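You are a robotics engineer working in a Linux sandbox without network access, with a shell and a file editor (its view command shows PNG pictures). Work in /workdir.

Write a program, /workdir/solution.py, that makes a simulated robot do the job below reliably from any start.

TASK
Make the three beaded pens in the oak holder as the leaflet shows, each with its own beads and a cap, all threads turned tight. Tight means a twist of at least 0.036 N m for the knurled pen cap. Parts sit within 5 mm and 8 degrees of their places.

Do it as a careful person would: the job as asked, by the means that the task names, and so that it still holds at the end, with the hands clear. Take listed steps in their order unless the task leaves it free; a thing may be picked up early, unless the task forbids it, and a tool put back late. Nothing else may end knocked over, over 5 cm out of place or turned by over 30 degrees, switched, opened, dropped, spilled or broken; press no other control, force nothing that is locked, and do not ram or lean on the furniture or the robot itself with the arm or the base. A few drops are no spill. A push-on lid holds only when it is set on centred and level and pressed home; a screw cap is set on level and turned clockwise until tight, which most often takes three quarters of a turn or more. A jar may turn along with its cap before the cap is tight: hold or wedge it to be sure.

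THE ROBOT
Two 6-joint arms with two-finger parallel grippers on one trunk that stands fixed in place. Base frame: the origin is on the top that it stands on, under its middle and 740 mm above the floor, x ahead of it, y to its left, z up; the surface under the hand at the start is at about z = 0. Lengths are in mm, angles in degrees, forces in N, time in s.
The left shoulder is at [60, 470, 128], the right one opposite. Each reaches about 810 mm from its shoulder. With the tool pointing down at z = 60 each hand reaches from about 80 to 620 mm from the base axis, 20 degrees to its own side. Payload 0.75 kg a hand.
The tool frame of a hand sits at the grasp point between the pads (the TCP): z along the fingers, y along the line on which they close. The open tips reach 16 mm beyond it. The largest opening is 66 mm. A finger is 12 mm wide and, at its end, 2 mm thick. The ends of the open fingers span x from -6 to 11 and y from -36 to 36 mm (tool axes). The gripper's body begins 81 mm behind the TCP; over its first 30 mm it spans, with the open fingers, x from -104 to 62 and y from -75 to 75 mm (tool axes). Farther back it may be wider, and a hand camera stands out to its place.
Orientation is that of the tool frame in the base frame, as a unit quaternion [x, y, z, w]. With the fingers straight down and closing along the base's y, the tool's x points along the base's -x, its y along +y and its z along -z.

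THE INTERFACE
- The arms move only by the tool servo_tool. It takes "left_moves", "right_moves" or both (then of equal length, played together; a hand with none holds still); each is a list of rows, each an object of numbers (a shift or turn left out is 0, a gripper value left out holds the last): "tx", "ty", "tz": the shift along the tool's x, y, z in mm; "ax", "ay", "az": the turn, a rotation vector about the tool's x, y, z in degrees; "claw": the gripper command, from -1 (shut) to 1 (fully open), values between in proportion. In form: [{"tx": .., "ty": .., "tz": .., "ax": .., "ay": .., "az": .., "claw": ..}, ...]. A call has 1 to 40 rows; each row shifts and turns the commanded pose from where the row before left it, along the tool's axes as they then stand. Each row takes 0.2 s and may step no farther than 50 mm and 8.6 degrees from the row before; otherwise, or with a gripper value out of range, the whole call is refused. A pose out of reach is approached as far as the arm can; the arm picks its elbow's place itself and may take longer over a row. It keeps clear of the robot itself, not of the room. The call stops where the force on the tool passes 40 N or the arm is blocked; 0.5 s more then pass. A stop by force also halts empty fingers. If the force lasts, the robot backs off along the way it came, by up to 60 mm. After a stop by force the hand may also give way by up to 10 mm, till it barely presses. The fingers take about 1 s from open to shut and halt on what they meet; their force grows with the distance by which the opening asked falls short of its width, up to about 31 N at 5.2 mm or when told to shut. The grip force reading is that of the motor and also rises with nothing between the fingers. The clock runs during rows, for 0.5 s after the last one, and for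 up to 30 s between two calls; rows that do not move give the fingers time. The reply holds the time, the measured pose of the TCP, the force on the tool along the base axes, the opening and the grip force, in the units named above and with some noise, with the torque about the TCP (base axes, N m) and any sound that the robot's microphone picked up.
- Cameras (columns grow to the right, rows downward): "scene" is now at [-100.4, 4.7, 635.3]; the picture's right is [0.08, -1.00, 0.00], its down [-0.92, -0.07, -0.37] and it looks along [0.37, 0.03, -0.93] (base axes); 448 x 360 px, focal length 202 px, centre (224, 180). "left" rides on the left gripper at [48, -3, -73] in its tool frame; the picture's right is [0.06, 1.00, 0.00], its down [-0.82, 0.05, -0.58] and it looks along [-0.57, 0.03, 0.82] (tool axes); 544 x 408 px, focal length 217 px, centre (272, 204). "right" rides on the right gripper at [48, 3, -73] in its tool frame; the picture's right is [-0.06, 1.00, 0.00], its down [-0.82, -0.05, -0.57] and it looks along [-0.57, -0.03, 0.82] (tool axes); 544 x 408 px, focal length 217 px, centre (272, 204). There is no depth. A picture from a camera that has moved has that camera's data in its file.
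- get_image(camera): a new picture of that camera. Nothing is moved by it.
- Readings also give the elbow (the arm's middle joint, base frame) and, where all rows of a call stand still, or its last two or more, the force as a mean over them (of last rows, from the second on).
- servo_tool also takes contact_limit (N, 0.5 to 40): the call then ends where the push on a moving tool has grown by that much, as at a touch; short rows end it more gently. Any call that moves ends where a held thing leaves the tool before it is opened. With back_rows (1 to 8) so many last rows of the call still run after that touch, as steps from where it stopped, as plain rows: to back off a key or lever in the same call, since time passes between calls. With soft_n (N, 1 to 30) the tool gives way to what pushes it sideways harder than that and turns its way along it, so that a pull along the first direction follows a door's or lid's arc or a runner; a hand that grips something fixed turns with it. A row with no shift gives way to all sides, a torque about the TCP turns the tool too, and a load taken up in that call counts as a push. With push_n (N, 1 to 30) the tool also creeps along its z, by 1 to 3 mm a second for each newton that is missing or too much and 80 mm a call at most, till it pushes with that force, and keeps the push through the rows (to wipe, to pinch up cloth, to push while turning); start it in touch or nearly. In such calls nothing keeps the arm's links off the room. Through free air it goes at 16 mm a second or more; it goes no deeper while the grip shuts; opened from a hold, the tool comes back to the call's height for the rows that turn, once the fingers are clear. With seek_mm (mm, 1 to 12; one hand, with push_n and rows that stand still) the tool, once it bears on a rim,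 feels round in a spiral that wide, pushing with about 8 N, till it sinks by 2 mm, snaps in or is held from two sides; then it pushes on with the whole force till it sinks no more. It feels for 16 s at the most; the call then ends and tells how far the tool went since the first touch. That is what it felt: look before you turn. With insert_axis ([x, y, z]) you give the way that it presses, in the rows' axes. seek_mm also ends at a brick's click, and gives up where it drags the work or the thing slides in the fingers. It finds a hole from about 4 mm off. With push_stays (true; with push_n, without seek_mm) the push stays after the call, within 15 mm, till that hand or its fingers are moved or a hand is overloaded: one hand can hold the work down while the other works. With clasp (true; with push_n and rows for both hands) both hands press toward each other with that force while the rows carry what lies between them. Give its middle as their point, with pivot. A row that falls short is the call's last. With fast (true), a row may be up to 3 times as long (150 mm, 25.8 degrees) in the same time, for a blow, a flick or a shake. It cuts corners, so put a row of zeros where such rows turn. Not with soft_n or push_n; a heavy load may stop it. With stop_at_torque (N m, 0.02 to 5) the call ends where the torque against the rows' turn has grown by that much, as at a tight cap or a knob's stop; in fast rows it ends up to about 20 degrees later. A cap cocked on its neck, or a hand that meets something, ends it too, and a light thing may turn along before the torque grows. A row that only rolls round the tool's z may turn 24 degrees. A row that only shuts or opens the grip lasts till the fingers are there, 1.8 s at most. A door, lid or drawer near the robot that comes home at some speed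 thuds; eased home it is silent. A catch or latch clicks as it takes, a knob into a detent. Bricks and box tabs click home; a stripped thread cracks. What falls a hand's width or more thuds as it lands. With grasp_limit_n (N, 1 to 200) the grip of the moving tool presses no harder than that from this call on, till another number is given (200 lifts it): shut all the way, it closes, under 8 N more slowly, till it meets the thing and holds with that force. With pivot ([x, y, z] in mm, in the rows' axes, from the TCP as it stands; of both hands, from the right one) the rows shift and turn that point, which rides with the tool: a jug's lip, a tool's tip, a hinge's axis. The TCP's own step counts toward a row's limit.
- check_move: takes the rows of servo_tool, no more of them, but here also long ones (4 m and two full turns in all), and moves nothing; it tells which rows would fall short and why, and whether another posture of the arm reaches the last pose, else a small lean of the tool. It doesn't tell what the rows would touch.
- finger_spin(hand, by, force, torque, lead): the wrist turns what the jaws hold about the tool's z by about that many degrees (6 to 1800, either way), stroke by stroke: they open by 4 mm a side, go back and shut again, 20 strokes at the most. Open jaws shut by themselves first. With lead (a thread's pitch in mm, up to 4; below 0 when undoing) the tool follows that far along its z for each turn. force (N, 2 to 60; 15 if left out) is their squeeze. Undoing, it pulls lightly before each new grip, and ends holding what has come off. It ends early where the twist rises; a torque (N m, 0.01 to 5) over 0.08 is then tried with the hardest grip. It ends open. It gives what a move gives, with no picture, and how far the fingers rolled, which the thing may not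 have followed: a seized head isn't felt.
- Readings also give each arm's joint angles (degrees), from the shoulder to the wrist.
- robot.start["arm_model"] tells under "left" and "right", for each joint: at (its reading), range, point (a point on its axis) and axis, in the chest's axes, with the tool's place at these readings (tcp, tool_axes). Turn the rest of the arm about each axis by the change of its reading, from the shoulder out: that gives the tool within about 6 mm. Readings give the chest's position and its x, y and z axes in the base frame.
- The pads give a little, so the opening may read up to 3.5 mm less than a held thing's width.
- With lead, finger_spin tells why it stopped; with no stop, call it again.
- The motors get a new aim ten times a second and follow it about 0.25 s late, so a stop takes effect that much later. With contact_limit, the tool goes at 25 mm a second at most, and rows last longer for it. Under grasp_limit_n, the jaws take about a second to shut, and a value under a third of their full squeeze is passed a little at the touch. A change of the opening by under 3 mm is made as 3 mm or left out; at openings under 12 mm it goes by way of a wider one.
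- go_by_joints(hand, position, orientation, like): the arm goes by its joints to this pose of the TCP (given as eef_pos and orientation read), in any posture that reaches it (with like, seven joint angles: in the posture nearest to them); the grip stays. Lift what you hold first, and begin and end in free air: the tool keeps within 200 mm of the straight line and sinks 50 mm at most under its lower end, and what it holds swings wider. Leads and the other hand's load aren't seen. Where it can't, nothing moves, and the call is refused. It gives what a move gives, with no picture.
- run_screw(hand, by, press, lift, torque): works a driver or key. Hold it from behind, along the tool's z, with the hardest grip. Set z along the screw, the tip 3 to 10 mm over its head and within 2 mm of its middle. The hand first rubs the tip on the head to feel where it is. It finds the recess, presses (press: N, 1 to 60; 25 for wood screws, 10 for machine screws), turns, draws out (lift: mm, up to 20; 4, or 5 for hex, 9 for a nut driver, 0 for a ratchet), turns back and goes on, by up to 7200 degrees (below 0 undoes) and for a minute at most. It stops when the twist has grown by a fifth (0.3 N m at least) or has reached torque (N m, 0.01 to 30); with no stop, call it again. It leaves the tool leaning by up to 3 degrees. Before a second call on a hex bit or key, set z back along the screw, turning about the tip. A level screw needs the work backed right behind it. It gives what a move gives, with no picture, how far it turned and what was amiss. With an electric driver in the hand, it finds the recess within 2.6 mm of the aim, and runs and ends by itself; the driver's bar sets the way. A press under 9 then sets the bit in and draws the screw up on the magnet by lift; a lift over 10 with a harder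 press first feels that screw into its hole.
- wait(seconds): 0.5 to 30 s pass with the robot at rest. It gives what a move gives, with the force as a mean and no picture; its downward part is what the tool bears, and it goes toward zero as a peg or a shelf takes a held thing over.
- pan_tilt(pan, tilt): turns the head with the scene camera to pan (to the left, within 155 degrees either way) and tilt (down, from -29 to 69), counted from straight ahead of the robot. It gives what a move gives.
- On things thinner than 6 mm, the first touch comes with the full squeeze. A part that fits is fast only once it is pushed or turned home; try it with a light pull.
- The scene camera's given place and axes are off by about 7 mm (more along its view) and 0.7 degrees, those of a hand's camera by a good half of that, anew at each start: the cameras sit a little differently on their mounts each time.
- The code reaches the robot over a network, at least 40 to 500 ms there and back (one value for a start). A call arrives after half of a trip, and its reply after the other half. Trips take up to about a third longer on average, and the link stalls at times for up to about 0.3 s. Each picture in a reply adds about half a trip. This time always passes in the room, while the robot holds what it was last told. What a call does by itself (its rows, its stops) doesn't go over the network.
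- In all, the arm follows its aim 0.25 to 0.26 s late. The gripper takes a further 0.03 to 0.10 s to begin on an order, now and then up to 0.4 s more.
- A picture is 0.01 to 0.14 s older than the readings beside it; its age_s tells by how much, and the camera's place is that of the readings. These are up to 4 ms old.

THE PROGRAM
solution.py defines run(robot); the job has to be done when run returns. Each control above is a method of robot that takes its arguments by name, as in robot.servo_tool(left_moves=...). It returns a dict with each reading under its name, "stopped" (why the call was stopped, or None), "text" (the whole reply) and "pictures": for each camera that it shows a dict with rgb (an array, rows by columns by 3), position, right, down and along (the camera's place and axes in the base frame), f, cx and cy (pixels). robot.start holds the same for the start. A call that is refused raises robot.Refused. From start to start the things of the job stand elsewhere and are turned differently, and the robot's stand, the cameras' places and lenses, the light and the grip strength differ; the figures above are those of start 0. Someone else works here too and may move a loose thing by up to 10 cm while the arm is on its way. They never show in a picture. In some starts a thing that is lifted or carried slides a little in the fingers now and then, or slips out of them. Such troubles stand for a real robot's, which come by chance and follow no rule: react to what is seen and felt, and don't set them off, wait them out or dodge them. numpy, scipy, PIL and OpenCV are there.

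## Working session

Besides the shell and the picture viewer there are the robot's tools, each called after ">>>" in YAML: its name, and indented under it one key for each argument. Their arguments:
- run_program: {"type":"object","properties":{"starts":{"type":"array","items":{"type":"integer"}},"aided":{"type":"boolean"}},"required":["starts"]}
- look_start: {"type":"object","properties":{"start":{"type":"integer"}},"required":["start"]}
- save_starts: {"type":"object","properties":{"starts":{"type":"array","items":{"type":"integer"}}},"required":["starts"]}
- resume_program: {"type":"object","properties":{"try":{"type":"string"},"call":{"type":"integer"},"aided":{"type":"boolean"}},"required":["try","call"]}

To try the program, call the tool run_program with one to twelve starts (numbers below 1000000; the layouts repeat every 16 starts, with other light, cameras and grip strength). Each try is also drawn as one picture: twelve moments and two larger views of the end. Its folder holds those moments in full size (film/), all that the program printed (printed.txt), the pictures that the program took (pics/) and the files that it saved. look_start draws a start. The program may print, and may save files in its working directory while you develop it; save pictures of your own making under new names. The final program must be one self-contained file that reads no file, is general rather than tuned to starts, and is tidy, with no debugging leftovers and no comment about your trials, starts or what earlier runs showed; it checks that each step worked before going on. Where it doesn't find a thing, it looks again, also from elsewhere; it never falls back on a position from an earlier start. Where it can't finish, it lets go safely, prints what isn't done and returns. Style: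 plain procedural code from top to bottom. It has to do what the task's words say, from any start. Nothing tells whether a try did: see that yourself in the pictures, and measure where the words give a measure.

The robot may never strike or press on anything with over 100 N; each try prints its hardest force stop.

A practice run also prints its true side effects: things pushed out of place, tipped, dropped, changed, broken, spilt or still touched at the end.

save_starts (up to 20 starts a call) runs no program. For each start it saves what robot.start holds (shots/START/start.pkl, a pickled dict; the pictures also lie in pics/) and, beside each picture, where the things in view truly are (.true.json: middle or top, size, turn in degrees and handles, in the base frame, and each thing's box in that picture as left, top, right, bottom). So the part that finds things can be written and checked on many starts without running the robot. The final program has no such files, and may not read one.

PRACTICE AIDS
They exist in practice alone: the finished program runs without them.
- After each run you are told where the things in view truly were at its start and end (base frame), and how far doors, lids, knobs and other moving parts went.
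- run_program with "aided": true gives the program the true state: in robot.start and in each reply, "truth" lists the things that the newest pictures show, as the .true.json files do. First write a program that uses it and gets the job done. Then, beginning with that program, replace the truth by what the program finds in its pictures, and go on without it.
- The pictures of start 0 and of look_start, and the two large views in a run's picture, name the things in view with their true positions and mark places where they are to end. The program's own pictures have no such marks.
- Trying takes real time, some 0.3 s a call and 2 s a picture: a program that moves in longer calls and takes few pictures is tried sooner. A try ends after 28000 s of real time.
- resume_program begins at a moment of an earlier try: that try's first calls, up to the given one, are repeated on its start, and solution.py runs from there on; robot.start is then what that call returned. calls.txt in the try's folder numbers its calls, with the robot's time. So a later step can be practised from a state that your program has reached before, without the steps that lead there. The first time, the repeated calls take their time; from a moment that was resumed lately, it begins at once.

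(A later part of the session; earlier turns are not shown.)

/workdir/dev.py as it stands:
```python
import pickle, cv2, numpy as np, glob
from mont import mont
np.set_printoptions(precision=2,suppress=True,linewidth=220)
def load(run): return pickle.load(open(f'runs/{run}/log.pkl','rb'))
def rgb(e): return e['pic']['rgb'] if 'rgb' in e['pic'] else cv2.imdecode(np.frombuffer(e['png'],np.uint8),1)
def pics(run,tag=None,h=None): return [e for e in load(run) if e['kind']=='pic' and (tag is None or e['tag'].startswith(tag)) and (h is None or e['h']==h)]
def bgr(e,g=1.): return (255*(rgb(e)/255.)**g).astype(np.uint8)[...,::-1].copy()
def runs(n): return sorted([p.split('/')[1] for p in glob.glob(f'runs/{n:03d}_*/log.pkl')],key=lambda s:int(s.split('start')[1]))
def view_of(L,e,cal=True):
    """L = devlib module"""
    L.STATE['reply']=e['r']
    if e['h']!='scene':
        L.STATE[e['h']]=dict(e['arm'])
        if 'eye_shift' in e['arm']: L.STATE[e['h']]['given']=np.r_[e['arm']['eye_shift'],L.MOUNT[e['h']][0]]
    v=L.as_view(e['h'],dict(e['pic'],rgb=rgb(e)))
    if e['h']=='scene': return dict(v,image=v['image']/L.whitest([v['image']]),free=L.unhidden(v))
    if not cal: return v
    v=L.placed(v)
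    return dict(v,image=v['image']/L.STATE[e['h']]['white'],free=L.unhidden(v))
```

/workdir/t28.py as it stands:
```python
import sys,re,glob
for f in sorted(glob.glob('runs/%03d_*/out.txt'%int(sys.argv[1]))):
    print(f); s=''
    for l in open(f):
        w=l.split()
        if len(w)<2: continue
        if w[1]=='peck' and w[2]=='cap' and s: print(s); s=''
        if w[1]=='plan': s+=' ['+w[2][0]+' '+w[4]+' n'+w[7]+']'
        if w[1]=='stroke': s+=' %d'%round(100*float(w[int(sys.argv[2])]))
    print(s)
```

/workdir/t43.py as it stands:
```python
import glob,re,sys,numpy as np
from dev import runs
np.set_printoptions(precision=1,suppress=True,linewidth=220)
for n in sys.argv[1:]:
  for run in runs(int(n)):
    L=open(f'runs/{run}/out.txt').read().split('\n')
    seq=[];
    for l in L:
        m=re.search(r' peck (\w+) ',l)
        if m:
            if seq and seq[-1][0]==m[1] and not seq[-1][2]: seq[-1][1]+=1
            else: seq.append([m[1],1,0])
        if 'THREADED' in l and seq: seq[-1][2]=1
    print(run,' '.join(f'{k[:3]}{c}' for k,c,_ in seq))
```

>>> run_program:
  starts: [35,32,33,34,37,39,40,42,43,44,46,47]
  aided: true

```text
start 35: the program ran to its end; ended at 2099 s after 1049 calls; force stops 0; side effects: none; picture: runs/037_start35/film.png
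truly, at the start (base frame, mm): oak pen holder middle [321.0, 45.0, 23.0], turned 169.0 degrees; pink pen blank middle [360.0, 243.0, 82.0], turned -84.0 degrees; purple round bead middle [242.0, -133.0, 16.0], turned -162.0 degrees; white cube bead middle [248.0, -314.0, 16.0], turned 16.0 degrees; orange faceted bead middle [184.0, -370.0, 8.0], turned 62.0 degrees; teal pen blank middle [348.0, 362.0, 82.0], turned -84.0 degrees; yellow cube bead middle [411.0, -265.0, 16.0], turned 22.0 degrees; red faceted bead middle [130.0, -317.0, 8.0], turned -24.0 degrees; black round bead middle [376.0, -121.0, 16.0], turned -15.0 degrees; purple pen blank middle [354.0, 302.0, 82.0], turned -84.0 degrees; green faceted bead middle [164.0, -150.0, 16.0], turned 16.0 degrees; pink round bead middle [296.0, -349.0, 8.0], turned 165.0 degrees; blue cube bead middle [392.0, -208.0, 16.0], turned 12.0 degrees; beaded pen leaflet middle [570.0, 25.0, 133.0], turned -90.0 degrees; brown round bead middle [279.0, -184.0, 16.0], turned -84.0 degrees; brown round bead middle [354.0, -232.0, 16.0], turned -84.0 degrees
truly, at the end (base frame, mm): oak pen holder middle [321.0, 46.0, 23.0], turned 169.0 degrees; pink pen blank middle [380.0, 34.0, 74.0], turned -77.0 degrees; green faceted bead middle [262.0, 58.0, 98.0], turned -109.0 degrees; pink round bead middle [262.0, 58.0, 114.0], turned -59.0 degrees; blue cube bead middle [262.0, 58.0, 130.0], turned -116.0 degrees; knurled pen cap middle [262.0, 58.0, 146.0], turned -151.0 degrees; yellow tie-dyed t-shirt middle [256.0, 571.0, 34.0], its own corners (two of the hem, then the upper outer ends) [[336.0, 579.0, 2.0], [264.0, 568.0, 1.0], [207.0, 669.0, 1.0], [311.0, 495.0, 1.0]], the middle of its top edge [168.0, 595.0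, 8.0], 20% lying open; pen blank board middle [294.0, 296.0, 23.0], turned -84.0 degrees; brown round bead middle [354.0, -232.0, 16.0], turned -84.0 degrees; bead board middle [282.0, -211.0, 7.0], turned -84.0 degrees; brown round bead middle [279.0, -184.0, 16.0], turned -84.0 degrees
the left arm was stopped: out of reach
the left arm was stopped: out of reach
All three pens are beaded, and their caps are tight.

start 32: the program ran to its end; ended at 2283 s after 1078 calls; force stops 0; side effects: none; picture: runs/037_start32/film.png
truly, at the start (base frame, mm): oak pen holder middle [284.0, -17.0, 23.0], turned -175.0 degrees; pink pen blank middle [363.0, 225.0, 82.0], turned -94.0 degrees; purple round bead middle [323.0, -270.0, 16.0], turned 143.0 degrees; white cube bead middle [396.0, -215.0, 16.0], turned -116.0 degrees; teal pen blank middle [370.0, 345.0, 82.0], turned -94.0 degrees; yellow cube bead middle [422.0, -310.0, 16.0], turned -155.0 degrees; black round bead middle [377.0, -176.0, 16.0], turned -142.0 degrees; purple pen blank middle [367.0, 285.0, 82.0], turned -94.0 degrees; pink round bead middle [258.0, -182.0, 16.0], turned 67.0 degrees; blue cube bead middle [264.0, -127.0, 16.0], turned 49.0 degrees; knurled pen cap middle [228.0, 398.0, 16.0], turned -172.0 degrees; brown round bead middle [305.0, -196.0, 16.0], turned -90.0 degrees; bead board middle [305.0, -224.0, 7.0], turned -90.0 degrees; brown round bead middle [375.0, -252.0, 16.0], turned -90.0 degrees; brown round bead middle [235.0, -251.0, 16.0], turned -90.0 degrees; beaded pen leaflet middle [563.0, -59.0, 133.0], turned -88.0 degrees
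truly, at the end (base frame, mm): oak pen holder middle [285.0, -19.0, 23.0], turned -175.0 degrees; purple pen blank middle [225.0, -23.0, 74.0], turned 161.0 degrees; green faceted bead middle [225.0, -23.0, 98.0], turned 97.0 degrees; pink round bead middle [225.0, -22.0, 114.0], turned -168.0 degrees; blue cube bead middle [225.0, -22.0, 130.0], turned -137.0 degrees; knurled pen cap middle [225.0, -22.0, 146.0], turned 63.0 degrees; yellow tie-dyed t-shirt middle [256.0, 571.0, 34.0], its own corners (two of the hem, then the upper outer ends) [[336.0, 579.0, 2.0], [264.0, 568.0, 1.0], [207.0, 669.0, 1.0], [311.0, 495.0, 1.0]], the middle of its top edge [168.0, 595.0, 8.0], 20% lying open; pen blank board middle [306.0, 289.0, 23.0], turned -94.0 degrees; brown round bead middle [375.0, -252.0, 16.0], turned -90.0 degrees; bead board middle [305.0, -224.0, 7.0], turned -90.0 degrees; brown round bead middle [305.0, -197.0, 16.0], turned -90.0 degrees
no purple part was found
All three pens are beaded, and their caps are tight.

start 33: the program ran to its end; ended at 1967 s after 1035 calls; force stops 0; side effects: none; picture: runs/037_start33/film.png
truly, at the start (base frame, mm): oak pen holder middle [346.0, 15.0, 23.0], turned 55.0 degrees; pink pen blank middle [375.0, 210.0, 82.0], turned -94.0 degrees; purple round bead middle [263.0, -190.0, 16.0], turned 166.0 degrees; white cube bead middle [429.0, -154.0, 16.0], turned -153.0 degrees; teal pen blank middle [383.0, 329.0, 82.0], turned -94.0 degrees; yellow cube bead middle [414.0, -241.0, 16.0], turned -12.0 degrees; red faceted bead middle [198.0, -307.0, 16.0], turned -158.0 degrees; black round bead middle [367.0, -127.0, 16.0], turned -100.0 degrees; purple pen blank middle [379.0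, 270.0, 82.0], turned -94.0 degrees; pink round bead middle [283.0, -281.0, 16.0], turned 62.0 degrees; blue cube bead middle [415.0, -281.0, 16.0], turned 12.0 degrees; brown round bead middle [301.0, -203.0, 16.0], turned -89.0 degrees; bead board middle [301.0, -230.0, 7.0], turned -89.0 degrees; brown round bead middle [372.0, -256.0, 16.0], turned -89.0 degrees; pen blank board middle [319.0, 273.0, 23.0], turned -94.0 degrees; brown round bead middle [232.0, -259.0, 16.0], turned -89.0 degrees
truly, at the end (base frame, mm): oak pen holder middle [347.0, 16.0, 23.0], turned 55.0 degrees; pink pen blank middle [312.0, -34.0, 74.0], turned 81.0 degrees; teal pen blank middle [347.0, 16.0, 74.0], turned -87.0 degrees; yellow cube bead middle [347.0, 16.0, 98.0], turned -16.0 degrees; red faceted bead middle [347.0, 16.0, 114.0], turned -138.0 degrees; black round bead middle [347.0, 16.0, 130.0], turned -165.0 degrees; green faceted bead middle [380.0, 63.0, 98.0], turned 2.0 degrees; pink round bead middle [380.0, 64.0, 114.0], turned 75.0 degrees; blue cube bead middle [379.0, 63.0, 130.0], turned -6.0 degrees; knurled pen cap middle [347.0, 16.0, 146.0], turned 44.0 degrees; knurled pen cap middle [379.0, 63.0, 146.0], turned 98.0 degrees; yellow tie-dyed t-shirt middle [256.0, 571.0, 34.0], its own corners (two of the hem, then the upper outer ends) [[335.0, 579.0, 2.0], [264.0, 568.0, 1.0], [207.0, 669.0, 1.0], [310.0, 495.0, 1.0]], the middle of its top edge [168.0, 595.0, 8.0], 20% lying open; pen blank board middle [320.0, 274.0, 23.0], turned -94.0 degrees; brown round bead middle [372.0, -256.0, 16.0], turned -89.0 degrees; bead board middle [301.0, -230.0, 7.0], turned -89.0 degrees; brown round bead middle [301.0, -202.0, 16.0], turned -89.0 degrees
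All three pens are beaded, and their caps are tight.

start 34: the program ran to its end; ended at 1940 s after 1041 calls; force stops 0; side effects: none; picture: runs/037_start34/film.png
truly, at the start (base frame, mm): oak pen holder middle [271.0, -31.0, 23.0], turned 178.0 degrees; pink pen blank middle [417.0, 193.0, 82.0], turned -88.0 degrees; purple round bead middle [343.0, -153.0, 8.0], turned 42.0 degrees; orange faceted bead middle [253.0, -262.0, 16.0], turned 1.0 degrees; teal pen blank middle [413.0, 313.0, 82.0], turned -88.0 degrees; black round bead middle [449.0, -180.0, 16.0], turned -155.0 degrees; purple pen blank middle [415.0, 253.0, 82.0], turned -88.0 degrees; pink round bead middle [321.0, -328.0, 16.0], turned -54.0 degrees; blue cube bead middle [392.0, -224.0, 16.0], turned -48.0 degrees; knurled pen cap middle [254.0, 242.0, 16.0], turned 16.0 degrees; knurled pen cap middle [258.0, 178.0, 16.0], turned -34.0 degrees; brown round bead middle [345.0, -252.0, 16.0], turned -90.0 degrees; bead board middle [345.0, -280.0, 7.0], turned -90.0 degrees; pen blank board middle [355.0, 251.0, 23.0], turned -88.0 degrees; brown round bead middle [275.0, -307.0, 16.0], turned -90.0 degrees; brown round bead middle [415.0, -307.0, 16.0], turned -90.0 degrees
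truly, at the end (base frame, mm): oak pen holder middle [271.0, -31.0, 23.0], turned 177.0 degrees; purple pen blank middle [211.0, -29.0, 74.0], turned -137.0 degrees; green faceted bead middle [211.0, -29.0, 98.0], turned -73.0 degrees; pink round bead middle [210.0, -29.0, 114.0], turned 79.0 degrees; blue cube bead middle [210.0, -30.0, 130.0], turned 42.0 degrees; knurled pen cap middle [211.0, -30.0, 146.0], turned 146.0 degrees; yellow tie-dyed t-shirt middle [306.0, 521.0, 34.0], its own corners (two of the hem, then the upper outer ends) [[385.0, 529.0, 2.0], [314.0, 518.0, 1.0], [257.0, 619.0, 1.0], [360.0, 445.0, 1.0]], the middle of its top edge [218.0, 545.0, 8.0], 20% lying open; brown round bead middle [275.0, -308.0, 16.0], turned -90.0 degrees; brown round bead middle [415.0, -308.0, 16.0], turned -90.0 degrees; bead board middle [345.0, -280.0, 7.0], turned -90.0 degrees; brown round bead middle [345.0, -253.0, 16.0], turned -90.0 degrees; pen blank board middle [355.0, 251.0, 23.0], turned -88.0 degrees
All three pens are beaded, and their caps are tight.

start 37: the program ran to its end; ended at 2477 s after 1297 calls; force stops 0; side effects: none; picture: runs/037_start37/film.png
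truly, at the start (base frame, mm): oak pen holder middle [333.0, -11.0, 23.0], turned -41.0 degrees; pink pen blank middle [423.0, 175.0, 82.0], turned -91.0 degrees; purple round bead middle [397.0, -200.0, 16.0], turned -137.0 degrees; white cube bead middle [303.0, -215.0, 16.0], turned -114.0 degrees; orange faceted bead middle [240.0, -365.0, 16.0], turned 80.0 degrees; teal pen blank middle [425.0, 295.0, 82.0], turned -91.0 degrees; yellow cube bead middle [483.0, -247.0, 8.0], turned 152.0 degrees; red faceted bead middle [201.0, -434.0, 8.0], turned 83.0 degrees; black round bead middle [380.0, -295.0, 16.0], turned -123.0 degrees; purple pen blank middle [424.0, 235.0, 82.0], turned -91.0 degrees; green faceted bead middle [122.0, -348.0, 8.0], turned -100.0 degrees; pink round bead middle [261.0, -132.0, 8.0], turned -12.0 degrees; blue cube bead middle [469.0, -306.0, 16.0], turned 167.0 degrees; knurled pen cap middle [269.0, 157.0, 16.0], turned -144.0 degrees; knurled pen cap middle [207.0, 269.0, 8.0], turned -32.0 degrees; knurled pen cap middle [244.0, 265.0, 16.0], turned -156.0 degrees
truly, at the end (base frame, mm): oak pen holder middle [333.0, -11.0, 23.0], turned -41.0 degrees; pink pen blank middle [288.0, 28.0, 74.0], turned 75.0 degrees; purple round bead middle [288.0, 28.0, 98.0], turned 112.0 degrees; white cube bead middle [288.0, 28.0, 114.0], turned 47.0 degrees; orange faceted bead middle [288.0, 28.0, 130.0], turned 133.0 degrees; teal pen blank middle [333.0, -12.0, 74.0], turned -95.0 degrees; yellow cube bead middle [334.0, -12.0, 98.0], turned 87.0 degrees; red faceted bead middle [333.0, -12.0, 114.0], turned -35.0 degrees; black round bead middle [333.0, -12.0, 130.0], turned -93.0 degrees; purple pen blank middle [377.0, -51.0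, 74.0], turned 113.0 degrees; green faceted bead middle [377.0, -50.0, 98.0], turned 112.0 degrees; pink round bead middle [377.0, -51.0, 114.0], turned -24.0 degrees; blue cube bead middle [377.0, -51.0, 130.0], turned -71.0 degrees; knurled pen cap middle [288.0, 28.0, 146.0], turned 27.0 degrees; knurled pen cap middle [376.0, -51.0, 146.0], turned -6.0 degrees; yellow tie-dyed t-shirt middle [306.0, 521.0, 34.0], its own corners (two of the hem, then the upper outer ends) [[386.0, 529.0, 2.0], [314.0, 518.0, 1.0], [257.0, 619.0, 1.0], [361.0, 445.0, 1.0]], the middle of its top edge [218.0, 545.0, 8.0], 20% lying open
the left hand gets no view of [110. 384.  12.]
no black part was found
the right hand has no proper hold of its part
the right hand has no proper hold of its part
All three pens are beaded, and their caps are tight.

start 39: the program ran to its end; ended at 2499 s after 1120 calls; force stops 0; side effects: none; picture: runs/037_start39/film.png
truly, at the start (base frame, mm): oak pen holder middle [314.0, -65.0, 23.0], turned -160.0 degrees; pink pen blank middle [426.0, 136.0, 82.0], turned -92.0 degrees; purple round bead middle [437.0, -156.0, 8.0], turned -58.0 degrees; white cube bead middle [387.0, -188.0, 16.0], turned -24.0 degrees; teal pen blank middle [430.0, 256.0, 82.0], turned -92.0 degrees; yellow cube bead middle [495.0, -361.0, 8.0], turned 74.0 degrees; black round bead middle [469.0, -266.0, 16.0], turned -173.0 degrees; purple pen blank middle [428.0, 196.0, 82.0], turned -92.0 degrees; blue cube bead middle [311.0, -236.0, 16.0], turned 174.0 degrees; knurled pen cap middle [241.0, 156.0, 16.0], turned -106.0 degrees; knurled pen cap middle [282.0, 164.0, 16.0], turned -141.0 degrees; knurled pen cap middle [241.0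, 281.0, 16.0], turned 69.0 degrees; brown round bead middle [415.0, -308.0, 16.0], turned -90.0 degrees; brown round bead middle [345.0, -253.0, 16.0], turned -90.0 degrees; bead board middle [345.0, -280.0, 7.0], turned -90.0 degrees; pen blank board middle [368.0, 198.0, 23.0], turned -92.0 degrees
truly, at the end (base frame, mm): oak pen holder middle [313.0, -66.0, 23.0], turned -159.0 degrees; pink pen blank middle [369.0, -44.0, 74.0], turned 97.0 degrees; purple round bead middle [369.0, -44.0, 98.0], turned -140.0 degrees; white cube bead middle [369.0, -44.0, 114.0], turned 80.0 degrees; orange faceted bead middle [369.0, -44.0, 130.0], turned -121.0 degrees; teal pen blank middle [313.0, -65.0, 74.0], turned -128.0 degrees; yellow cube bead middle [313.0, -65.0, 98.0], turned 82.0 degrees; red faceted bead middle [313.0, -65.0, 114.0], turned -12.0 degrees; black round bead middle [313.0, -65.0, 130.0], turned 179.0 degrees; purple pen blank middle [257.0, -87.0, 74.0], turned 61.0 degrees; green faceted bead middle [256.0, -87.0, 98.0], turned -19.0 degrees; pink round bead middle [256.0, -87.0, 114.0], turned 141.0 degrees; blue cube bead middle [256.0, -87.0, 130.0], turned 29.0 degrees; knurled pen cap middle [313.0, -65.0, 146.0], turned -10.0 degrees; knurled pen cap middle [256.0, -87.0, 146.0], turned 70.0 degrees; yellow tie-dyed t-shirt middle [306.0, 521.0, 34.0], its own corners (two of the hem, then the upper outer ends) [[386.0, 529.0, 2.0], [314.0, 518.0, 1.0], [257.0, 619.0, 1.0], [361.0, 445.0, 1.0]], the middle of its top edge [218.0, 545.0, 8.0], 20% lying open
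no cap part was found
All three pens are beaded, and their caps are tight.

start 40: the program ran to its end; ended at 2052 s after 1088 calls; force stops 0; side effects: none; picture: runs/037_start40/film.png
truly, at the start (base frame, mm): oak pen holder middle [283.0, 47.0, 23.0], turned -174.0 degrees; pink pen blank middle [408.0, 272.0, 82.0], turned -93.0 degrees; purple round bead middle [374.0, -353.0, 9.0], turned -143.0 degrees; white cube bead middle [390.0, -254.0, 16.0], turned -7.0 degrees; teal pen blank middle [415.0, 392.0, 82.0], turned -93.0 degrees; yellow cube bead middle [306.0, -176.0, 16.0], turned 166.0 degrees; black round bead middle [458.0, -147.0, 16.0], turned -2.0 degrees; purple pen blank middle [412.0, 332.0, 82.0], turned -93.0 degrees; pink round bead middle [416.0, -110.0, 16.0], turned -131.0 degrees; blue cube bead middle [322.0, -312.0, 8.0], turned -90.0 degrees; knurled pen cap middle [208.0, 396.0, 8.0], turned 19.0 degrees; knurled pen cap middle [263.0, 260.0, 16.0], turned 10.0 degrees; brown round bead middle [345.0, -152.0, 16.0], turned -90.0 degrees; bead board middle [345.0, -180.0, 7.0], turned -90.0 degrees; brown round bead middle [275.0, -207.0, 16.0], turned -90.0 degrees; brown round bead middle [415.0, -207.0, 16.0], turned -90.0 degrees
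truly, at the end (base frame, mm): oak pen holder middle [283.0, 47.0, 23.0], turned -174.0 degrees; purple pen blank middle [223.0, 42.0, 74.0], turned 153.0 degrees; green faceted bead middle [222.0, 41.0, 98.0], turned 99.0 degrees; pink round bead middle [222.0, 42.0, 114.0], turned -64.0 degrees; blue cube bead middle [222.0, 42.0, 130.0], turned 35.0 degrees; knurled pen cap middle [222.0, 43.0, 146.0], turned 113.0 degrees; pen blank board middle [351.0, 336.0, 23.0], turned -93.0 degrees; yellow tie-dyed t-shirt middle [306.0, 621.0, 34.0], its own corners (two of the hem, then the upper outer ends) [[385.0, 629.0, 2.0], [314.0, 618.0, 1.0], [257.0, 719.0, 1.0], [360.0, 545.0, 1.0]], the middle of its top edge [218.0, 645.0, 8.0], 20% lying open; brown round bead middle [275.0, -207.0, 16.0], turned -90.0 degrees; brown round bead middle [415.0, -207.0, 16.0], turned -90.0 degrees; bead board middle [345.0, -180.0, 7.0], turned -90.0 degrees; brown round bead middle [345.0, -152.0, 16.0], turned -90.0 degrees
All three pens are beaded, and their caps are tight.

start 42: the program ran to its end; ended at 1836 s after 995 calls; force stops 0; side effects: none; picture: runs/037_start42/film.png
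truly, at the start (base frame, mm): oak pen holder middle [258.0, 94.0, 23.0], turned -139.0 degrees; pink pen blank middle [374.0, 295.0, 82.0], turned -90.0 degrees; purple round bead middle [295.0, -207.0, 16.0], turned -90.0 degrees; white cube bead middle [420.0, -192.0, 16.0], turned 130.0 degrees; teal pen blank middle [375.0, 415.0, 82.0], turned -90.0 degrees; yellow cube bead middle [267.0, -267.0, 16.0], turned 103.0 degrees; red faceted bead middle [79.0, -264.0, 8.0], turned -159.0 degrees; black round bead middle [270.0, -113.0, 16.0], turned 163.0 degrees; purple pen blank middle [375.0, 355.0, 82.0], turned -90.0 degrees; pink round bead middle [358.0, -300.0, 8.0], turned -138.0 degrees; blue cube bead middle [401.0, -146.0, 16.0], turned 29.0 degrees; brown round bead middle [295.0, -152.0, 16.0], turned -90.0 degrees; pen blank board middle [315.0, 355.0, 23.0], turned -90.0 degrees; brown round bead middle [365.0, -207.0, 16.0], turned -90.0 degrees; bead board middle [295.0, -180.0, 7.0], turned -90.0 degrees; beaded pen leaflet middle [568.0, 80.0, 133.0], turned -90.0 degrees
truly, at the end (base frame, mm): oak pen holder middle [259.0, 96.0, 23.0], turned -139.0 degrees; white cube bead middle [303.0, 133.0, 114.0], turned 84.0 degrees; orange faceted bead middle [303.0, 133.0, 130.0], turned 140.0 degrees; purple pen blank middle [213.0, 56.0, 74.0], turned 73.0 degrees; green faceted bead middle [213.0, 56.0, 98.0], turned -112.0 degrees; pink round bead middle [214.0, 56.0, 114.0], turned 81.0 degrees; blue cube bead middle [213.0, 56.0, 130.0], turned 32.0 degrees; knurled pen cap middle [213.0, 56.0, 146.0], turned -150.0 degrees; pen blank board middle [317.0, 355.0, 23.0], turned -90.0 degrees; yellow tie-dyed t-shirt middle [256.0, 621.0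, 34.0], its own corners (two of the hem, then the upper outer ends) [[335.0, 629.0, 2.0], [264.0, 618.0, 1.0], [207.0, 719.0, 1.0], [310.0, 545.0, 1.0]], the middle of its top edge [168.0, 645.0, 8.0], 20% lying open; brown round bead middle [365.0, -208.0, 16.0], turned -90.0 degrees; bead board middle [295.0, -180.0, 7.0], turned -90.0 degrees; brown round bead middle [295.0, -153.0, 16.0], turned -90.0 degrees
All three pens are beaded, and their caps are tight.

start 43: the program ran to its end; ended at 1857 s after 1024 calls; force stops 0; side effects: none; picture: runs/037_start43/film.png
truly, at the start (base frame, mm): oak pen holder middle [300.0, 75.0, 23.0], turned -58.0 degrees; pink pen blank middle [405.0, 270.0, 82.0], turned -90.0 degrees; purple round bead middle [470.0, -203.0, 16.0], turned 73.0 degrees; white cube bead middle [442.0, -138.0, 16.0], turned 52.0 degrees; teal pen blank middle [405.0, 390.0, 82.0], turned -90.0 degrees; yellow cube bead middle [432.0, -61.0, 8.0], turned -86.0 degrees; black round bead middle [305.0, -98.0, 16.0], turned 1.0 degrees; purple pen blank middle [405.0, 330.0, 82.0], turned -90.0 degrees; green faceted bead middle [244.0, -260.0, 16.0], turned -155.0 degrees; pink round bead middle [328.0, -316.0, 8.0], turned 127.0 degrees; knurled pen cap middle [284.0, 266.0, 16.0], turned -121.0 degrees; knurled pen cap middle [238.0, 301.0, 16.0], turned 92.0 degrees; brown round bead middle [345.0, -152.0, 16.0], turned -90.0 degrees; bead board middle [345.0, -180.0, 7.0], turned -90.0 degrees; brown round bead middle [275.0, -207.0, 16.0], turned -90.0 degrees; brown round bead middle [415.0, -207.0, 16.0], turned -90.0 degrees
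truly, at the end (base frame, mm): oak pen holder middle [300.0, 75.0, 23.0], turned -58.0 degrees; pink pen blank middle [267.0, 125.0, 74.0], turned 0.0 degrees; purple round bead middle [267.0, 124.0, 98.0], turned -53.0 degrees; white cube bead middle [266.0, 124.0, 114.0], turned -37.0 degrees; orange faceted bead middle [266.0, 124.0, 130.0], turned -131.0 degrees; yellow cube bead middle [300.0, 74.0, 98.0], turned -16.0 degrees; red faceted bead middle [300.0, 74.0, 114.0], turned 11.0 degrees; black round bead middle [300.0, 74.0, 130.0], turned 149.0 degrees; purple pen blank middle [332.0, 24.0, 74.0], turned 45.0 degrees; green faceted bead middle [331.0, 24.0, 98.0], turned -82.0 degrees; pink round bead middle [332.0, 24.0, 114.0], turned -20.0 degrees; blue cube bead middle [332.0, 24.0, 130.0], turned -39.0 degrees; knurled pen cap middle [300.0, 74.0, 146.0], turned 64.0 degrees; knurled pen cap middle [332.0, 24.0, 146.0], turned 124.0 degrees; pen blank board middle [345.0, 330.0, 23.0], turned -90.0 degrees; yellow tie-dyed t-shirt middle [306.0, 621.0, 34.0], its own corners (two of the hem, then the upper outer ends) [[385.0, 629.0, 2.0], [314.0, 618.0, 1.0], [257.0, 719.0, 1.0], [360.0, 545.0, 1.0]], the middle of its top edge [218.0, 645.0, 8.0], 20% lying open
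All three pens are beaded, and their caps are tight.

start 44: the program ran to its end; ended at 2086 s after 1125 calls; force stops 0; side effects: none; picture: runs/037_start44/film.png
truly, at the start (base frame, mm): oak pen holder middle [327.0, 53.0, 23.0], turned -23.0 degrees; pink pen blank middle [386.0, 276.0, 82.0], turned -88.0 degrees; purple round bead middle [308.0, -86.0, 16.0], turned 43.0 degrees; white cube bead middle [494.0, -224.0, 8.0], turned 92.0 degrees; orange faceted bead middle [141.0, -302.0, 8.0], turned 165.0 degrees; teal pen blank middle [381.0, 396.0, 82.0], turned -88.0 degrees; yellow cube bead middle [382.0, -217.0, 16.0], turned -170.0 degrees; black round bead middle [530.0, -172.0, 8.0], turned -55.0 degrees; purple pen blank middle [384.0, 336.0, 82.0], turned -88.0 degrees; pink round bead middle [325.0, -185.0, 16.0], turned -85.0 degrees; blue cube bead middle [218.0, -89.0, 16.0], turned -56.0 degrees; knurled pen cap middle [240.0, 485.0, 8.0], turned -152.0 degrees; knurled pen cap middle [217.0, 356.0, 16.0], turned -130.0 degrees; knurled pen cap middle [221.0, 409.0, 16.0], turned -56.0 degrees; brown round bead middle [345.0, -152.0, 16.0], turned -90.0 degrees; bead board middle [345.0, -180.0, 7.0], turned -90.0 degrees
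truly, at the end (base frame, mm): oak pen holder middle [327.0, 53.0, 23.0], turned -23.0 degrees; pink pen blank middle [273.0, 76.0, 74.0], turned 38.0 degrees; purple round bead middle [274.0, 75.0, 98.0], turned 73.0 degrees; white cube bead middle [274.0, 75.0, 114.0], turned 105.0 degrees; orange faceted bead middle [274.0, 75.0, 130.0], turned -108.0 degrees; teal pen blank middle [328.0, 52.0, 74.0], turned -111.0 degrees; yellow cube bead middle [328.0, 52.0, 98.0], turned 150.0 degrees; red faceted bead middle [328.0, 52.0, 114.0], turned -20.0 degrees; black round bead middle [328.0, 52.0, 130.0], turned -89.0 degrees; purple pen blank middle [382.0, 29.0, 74.0], turned -67.0 degrees; green faceted bead middle [382.0, 29.0, 98.0], turned -69.0 degrees; pink round bead middle [382.0, 29.0, 114.0], turned -30.0 degrees; blue cube bead middle [382.0, 29.0, 130.0], turned 56.0 degrees; knurled pen cap middle [274.0, 74.0, 146.0], turned 32.0 degrees; knurled pen cap middle [382.0, 29.0, 146.0], turned -78.0 degrees; knurled pen cap middle [328.0, 52.0, 146.0], turned -32.0 degrees
no white part was found
All three pens are beaded, and their caps are tight.

start 46: the program ran to its end; ended at 2134 s after 1081 calls; force stops 0; side effects: none; picture: runs/037_start46/film.png
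truly, at the start (base frame, mm): oak pen holder middle [261.0, 51.0, 23.0], turned -45.0 degrees; pink pen blank middle [416.0, 242.0, 82.0], turned -86.0 degrees; white cube bead middle [442.0, -193.0, 16.0], turned -126.0 degrees; orange faceted bead middle [275.0, -147.0, 16.0], turned -90.0 degrees; teal pen blank middle [407.0, 362.0, 82.0], turned -86.0 degrees; yellow cube bead middle [218.0, -127.0, 16.0], turned -97.0 degrees; black round bead middle [376.0, -151.0, 16.0], turned 44.0 degrees; purple pen blank middle [411.0, 302.0, 82.0], turned -86.0 degrees; green faceted bead middle [169.0, -338.0, 8.0], turned 35.0 degrees; pink round bead middle [368.0, -286.0, 16.0], turned 60.0 degrees; blue cube bead middle [307.0, -245.0, 16.0], turned 26.0 degrees; knurled pen cap middle [231.0, 204.0, 16.0], turned 35.0 degrees; knurled pen cap middle [279.0, 383.0, 16.0], turned -169.0 degrees; pen blank board middle [351.0, 298.0, 23.0], turned -86.0 degrees; brown round bead middle [345.0, -202.0, 16.0], turned -90.0 degrees; brown round bead middle [275.0, -257.0, 16.0], turned -90.0 degrees
truly, at the end (base frame, mm): oak pen holder middle [261.0, 50.0, 23.0], turned -45.0 degrees; pink pen blank middle [219.0, 92.0, 74.0], turned -113.0 degrees; purple round bead middle [219.0, 92.0, 98.0], turned 55.0 degrees; white cube bead middle [218.0, 91.0, 114.0], turned 6.0 degrees; yellow cube bead middle [261.0, 50.0, 98.0], turned 115.0 degrees; red faceted bead middle [261.0, 51.0, 114.0], turned 83.0 degrees; black round bead middle [261.0, 51.0, 130.0], turned 25.0 degrees; green faceted bead middle [304.0, 8.0, 98.0], turned -134.0 degrees; pink round bead middle [304.0, 8.0, 114.0], turned 57.0 degrees; blue cube bead middle [304.0, 8.0, 130.0], turned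 -81.0 degrees; knurled pen cap middle [304.0, 8.0, 146.0], turned -13.0 degrees; knurled pen cap middle [261.0, 51.0, 146.0], turned -127.0 degrees; yellow tie-dyed t-shirt middle [306.0, 571.0, 34.0], its own corners (two of the hem, then the upper outer ends) [[386.0, 579.0, 2.0], [314.0, 568.0, 1.0], [257.0, 669.0, 1.0], [361.0, 495.0, 1.0]], the middle of its top edge [218.0, 595.0, 8.0], 20% lying open; pen blank board middle [351.0, 298.0, 23.0], turned -86.0 degrees; brown round bead middle [275.0, -259.0, 16.0], turned -90.0 degrees; brown round bead middle [415.0, -258.0, 16.0], turned -90.0 degrees
no purple part was found
All three pens are beaded, and their caps are tight.

start 47: the program ran to its end; ended at 2446 s after 1097 calls; force stops 0; side effects: none; picture: runs/037_start47/film.png
truly, at the start (base frame, mm): oak pen holder middle [403.0, 31.0, 23.0], turned -10.0 degrees; pink pen blank middle [405.0, 270.0, 82.0], turned -90.0 degrees; purple round bead middle [310.0, -225.0, 16.0], turned -57.0 degrees; white cube bead middle [470.0, -187.0, 16.0], turned -129.0 degrees; teal pen blank middle [405.0, 390.0, 82.0], turned -90.0 degrees; red faceted bead middle [159.0, -328.0, 8.0], turned -36.0 degrees; black round bead middle [506.0, -93.0, 8.0], turned 80.0 degrees; purple pen blank middle [405.0, 330.0, 82.0], turned -90.0 degrees; green faceted bead middle [274.0, -323.0, 8.0], turned -35.0 degrees; pink round bead middle [258.0, -76.0, 16.0], turned 179.0 degrees; blue cube bead middle [307.0, -83.0, 16.0], turned -109.0 degrees; knurled pen cap middle [230.0, 375.0, 16.0], turned -51.0 degrees; knurled pen cap middle [259.0, 423.0, 16.0], turned 116.0 degrees; brown round bead middle [345.0, -152.0, 16.0], turned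 -90.0 degrees; bead board middle [345.0, -180.0, 7.0], turned -90.0 degrees; brown round bead middle [275.0, -207.0, 16.0], turned -90.0 degrees
truly, at the end (base frame, mm): oak pen holder middle [403.0, 32.0, 23.0], turned -10.0 degrees; pink pen blank middle [345.0, 42.0, 74.0], turned 81.0 degrees; purple round bead middle [346.0, 42.0, 98.0], turned 138.0 degrees; white cube bead middle [346.0, 42.0, 114.0], turned -100.0 degrees; orange faceted bead middle [347.0, 42.0, 130.0], turned 48.0 degrees; yellow cube bead middle [404.0, 32.0, 98.0], turned -118.0 degrees; red faceted bead middle [404.0, 32.0, 114.0], turned 179.0 degrees; black round bead middle [404.0, 32.0, 130.0], turned 83.0 degrees; purple pen blank middle [462.0, 21.0, 74.0], turned -119.0 degrees; green faceted bead middle [462.0, 20.0, 98.0], turned -164.0 degrees; pink round bead middle [463.0, 20.0, 114.0], turned -24.0 degrees; blue cube bead middle [462.0, 20.0, 130.0], turned 173.0 degrees; knurled pen cap middle [347.0, 42.0, 146.0], turned 80.0 degrees; knurled pen cap middle [462.0, 20.0, 146.0], turned -51.0 degrees; knurled pen cap middle [404.0, 32.0, 146.0], turned -141.0 degrees; pen blank board middle [345.0, 330.0, 23.0], turned -90.0 degrees
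All three pens are beaded, and their caps are tight.
```

```bash
cd /workdir; ls runs | tail -15; for d in runs/037_*; do echo == $d; grep -E "TROUBLE|STOP|no way|drift|tight route|text:" $d/out.txt | cut -c1-200; done
```

```text
036_start38
036_start41
036_start45
037_start32
037_start33
037_start34
037_start35
037_start37
037_start39
037_start40
037_start42
037_start43
037_start44
037_start46
037_start47
== runs/037_start32
 403.1 TROUBLE in put_on no purple part was found
== runs/037_start33
 862.2 no way: the left hand has no way to [177. 300.   8.]
== runs/037_start34
== runs/037_start35
1273.5 no way: the left hand has no way to [120. 339.   8.]
1279.4    text: left hand out of reach, approached as far as the arm can: row 9 (row 9: the arm would meet the robot's body; short by 0.0 mm and 3.0 degrees)
1280.3 TROUBLE in take_upright the left arm was stopped: out of reach
1286.7 no way: the left hand has no way to [117. 338.   8.]
1292.5    text: left hand out of reach, approached as far as the arm can: row 9 (row 9: the arm would meet the robot's body; short by 0.0 mm and 6.0 degrees)
1293.4 TROUBLE in take_upright the left arm was stopped: out of reach
1328.0 no way: the left hand has no way to [274. 218.  16.]
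== runs/037_start37
 798.9 TROUBLE in examine the left hand gets no view of [110. 384.  12.]
 820.7 TROUBLE in put_on no black part was found
1936.8 TROUBLE in close_pen the right hand has no proper hold of its part
2052.0 no way: the right hand has no way to [ 425. -152.    8.]
2119.6 TROUBLE in take_upright the right hand has no proper hold of its part
== runs/037_start39
1997.1 TROUBLE in close_pen no cap part was found
== runs/037_start40
== runs/037_start42
== runs/037_start43
 385.1 no way: the right hand has no way to [436. -58.   8.]
== runs/037_start44
 582.7 TROUBLE in put_on no white part was found
== runs/037_start46
 350.5 TROUBLE in put_on no purple part was found
== runs/037_start47
```

```bash
cd /workdir; python t28.py 37 -1 2>&1 | tail -50; python t43.py 37 2>&1 | tail -30; wc -l src/*.py
```

```text
runs/037_start32/out.txt
 [r 0.0 n11] 15 10 11 11 7 6 9 8 8 9 20 22 15
 [l 0.0 n11] 9 9 11 6 11 8 9 8 9 13 20 25 26
 [r 0.0 n11] 14 10 13 12 12 7 8 8 13 5 18 10 24
runs/037_start33/out.txt
 [r 8.0 n11] 3 13 8 11 12 14 11 13 16 14 21 17 23
 [l 0.0 n11] 10 12 13 13 13 12 14 14 13 12 22 17 23
 [l 0.0 n11] 13 15 12 12 11 11 13 13 11 14 23 26 25
runs/037_start34/out.txt
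 [r 0.0 n11] 11 12 10 10 10 10 10 7 14 10 19 21 17
 [l 0.0 n11] 11 15 12 11 13 13 12 11 17 13 20 21 19
 [r 0.0 n11] 13 10 9 8 12 12 7 8 12 9 19 20 19
runs/037_start35/out.txt
 [l 0.0 n11] 9 14 14 11 12 12 10 12 12 10 18 22 20
 [l 0.0 n11] 13 12 10 8 12 10 10 10 13 11 18 23 22
 [l 0.0 n11] 8 9 12 8 13 12 9 11 11 12 19 18 20
runs/037_start37/out.txt
 [r 0.0 n11] 12 9 9 11 13 8 11 7 12 8 14 14 14 17 16 22
 [r 0.0 n11] 11 10 10 10 10 11 10 13 9 8 10 18 18
 [r 0.0 n11] 7
 [r 0.0 n11] 9 4 11 9 11 10 12 9 12 7 19 23 18
runs/037_start39/out.txt
 [r 0.0 n11] 10 10 5 10 10 10 9 12 14 9 18 25 25
 [r 0.0 n11] 12 12 12 10 10 9 13 10 8 11 20 25 28
 [r -8.0 n11] 7 6 10 9 7 10 7 6 9 11 17 19 23
runs/037_start40/out.txt
 [l 0.0 n11] 14 14 14 13 9 13 15 14 14 12 20 23 23
 [l 0.0 n11] 15 14 14 12 11 15 11 13 12 16 22 20 23
 [l 0.0 n11] 13 13 11 10 15 8 12 13 12 11 19 23 26
runs/037_start42/out.txt
 [l 0.0 n11] 11 16 13 16 15 11 13 12 12 15 21 27 28
 [l 0.0 n11] 11 16 12 16 17 14 17 11 11 13 20 25 24
 [l 0.0 n11] 11 14 13 14 9 11 15 13 10 14 24 31 25
runs/037_start43/out.txt
 [l 0.0 n11] 12 12 11 16 11 13 15 12 13 10 21 12 21
 [l 0.0 n11] 8 10 16 9 11 12 14 8 11 12 13 21 20
 [l 0.0 n11] 11 11 8 9 11 12 10 9 11 13 18 26 23
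runs/037_start44/out.txt
 [l 0.0 n11] 13 12 16 13 12 11 15 12 9 11 22 28 25
 [l 0.0 n11] 10 15 14 10 10 11 11 13 11 13 17 16 23
 [l -8.0 n11] 14 18 13 15 11 12 15 13 17 15 20 26 19
runs/037_start46/out.txt
 [l 0.0 n11] 12 17 13 13 15 11 14 16 13 13 21 23 22
 [l 0.0 n11] 12 16 14 14 14 15 12 14 14 15 20 22 16 27
 [l 0.0 n11] 14 12 13 15 17 13 18 13 17 14 18 15 20 21
runs/037_start47/out.txt
 [l 0.0 n11] 8 11 13 14 12 12 13 13 11 13 20 17 25
 [l -8.0 n11] 12 18 12 16 15 13 15 14 12 15 16 24 18 20 23 19 22
 [l -22.0 n8] 17 13 16 14 11 14 11 16 14 18 14 13 16 14 17 24 17 20 18 18 21 25
037_start32 pur1 yel1 gre1 whi1 red1 pin1 ora2 bla1 blu1 cap1 cap1 cap1
037_start33 pur1 yel1 gre1 whi1 red1 pin1 ora1 bla1 blu1 cap1 cap1 cap1
037_start34 pur1 yel1 gre1 whi1 red1 pin1 ora1 bla1 blu1 cap1 cap1 cap1
037_start35 pur1 yel1 gre1 whi1 red1 pin1 ora1 bla1 blu1 cap1 cap1 cap1
037_start37 pur1 yel1 gre1 whi1 red1 pin1 ora1 bla1 blu1 cap1 cap1 cap1 cap1
037_start39 pur1 yel1 gre1 whi1 red1 pin1 ora1 bla1 blu1 cap1 cap1 cap1
037_start40 pur1 yel1 gre1 whi1 red1 pin1 ora1 bla1 blu1 cap1 cap1 cap2
037_start42 pur1 yel1 gre1 whi1 red1 pin1 ora1 bla1 blu1 cap1 cap1 cap1
037_start43 pur1 yel1 gre1 whi1 red1 pin1 ora1 bla1 blu1 cap1 cap1 cap1
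037_start44 pur1 yel1 gre1 whi1 red2 pin1 ora1 bla1 blu1 cap1 cap1 cap1
037_start46 pur1 yel1 gre1 whi1 red1 pin1 ora1 bla1 blu1 cap1 cap1 cap1
037_start47 pur1 yel1 gre1 whi1 red1 pin1 ora1 bla1 blu1 cap1 cap1 cap1
  288 src/a_arm.py
  127 src/b_room.py
  396 src/c_see.py
  202 src/d_parts.py
   44 src/dev_log.py
  138 src/e_survey.py
  218 src/f_pick.py
  105 src/g_pens.py
  143 src/h_thread.py
  126 src/i_caps.py
   44 src/j_run.py
 1831 total
```

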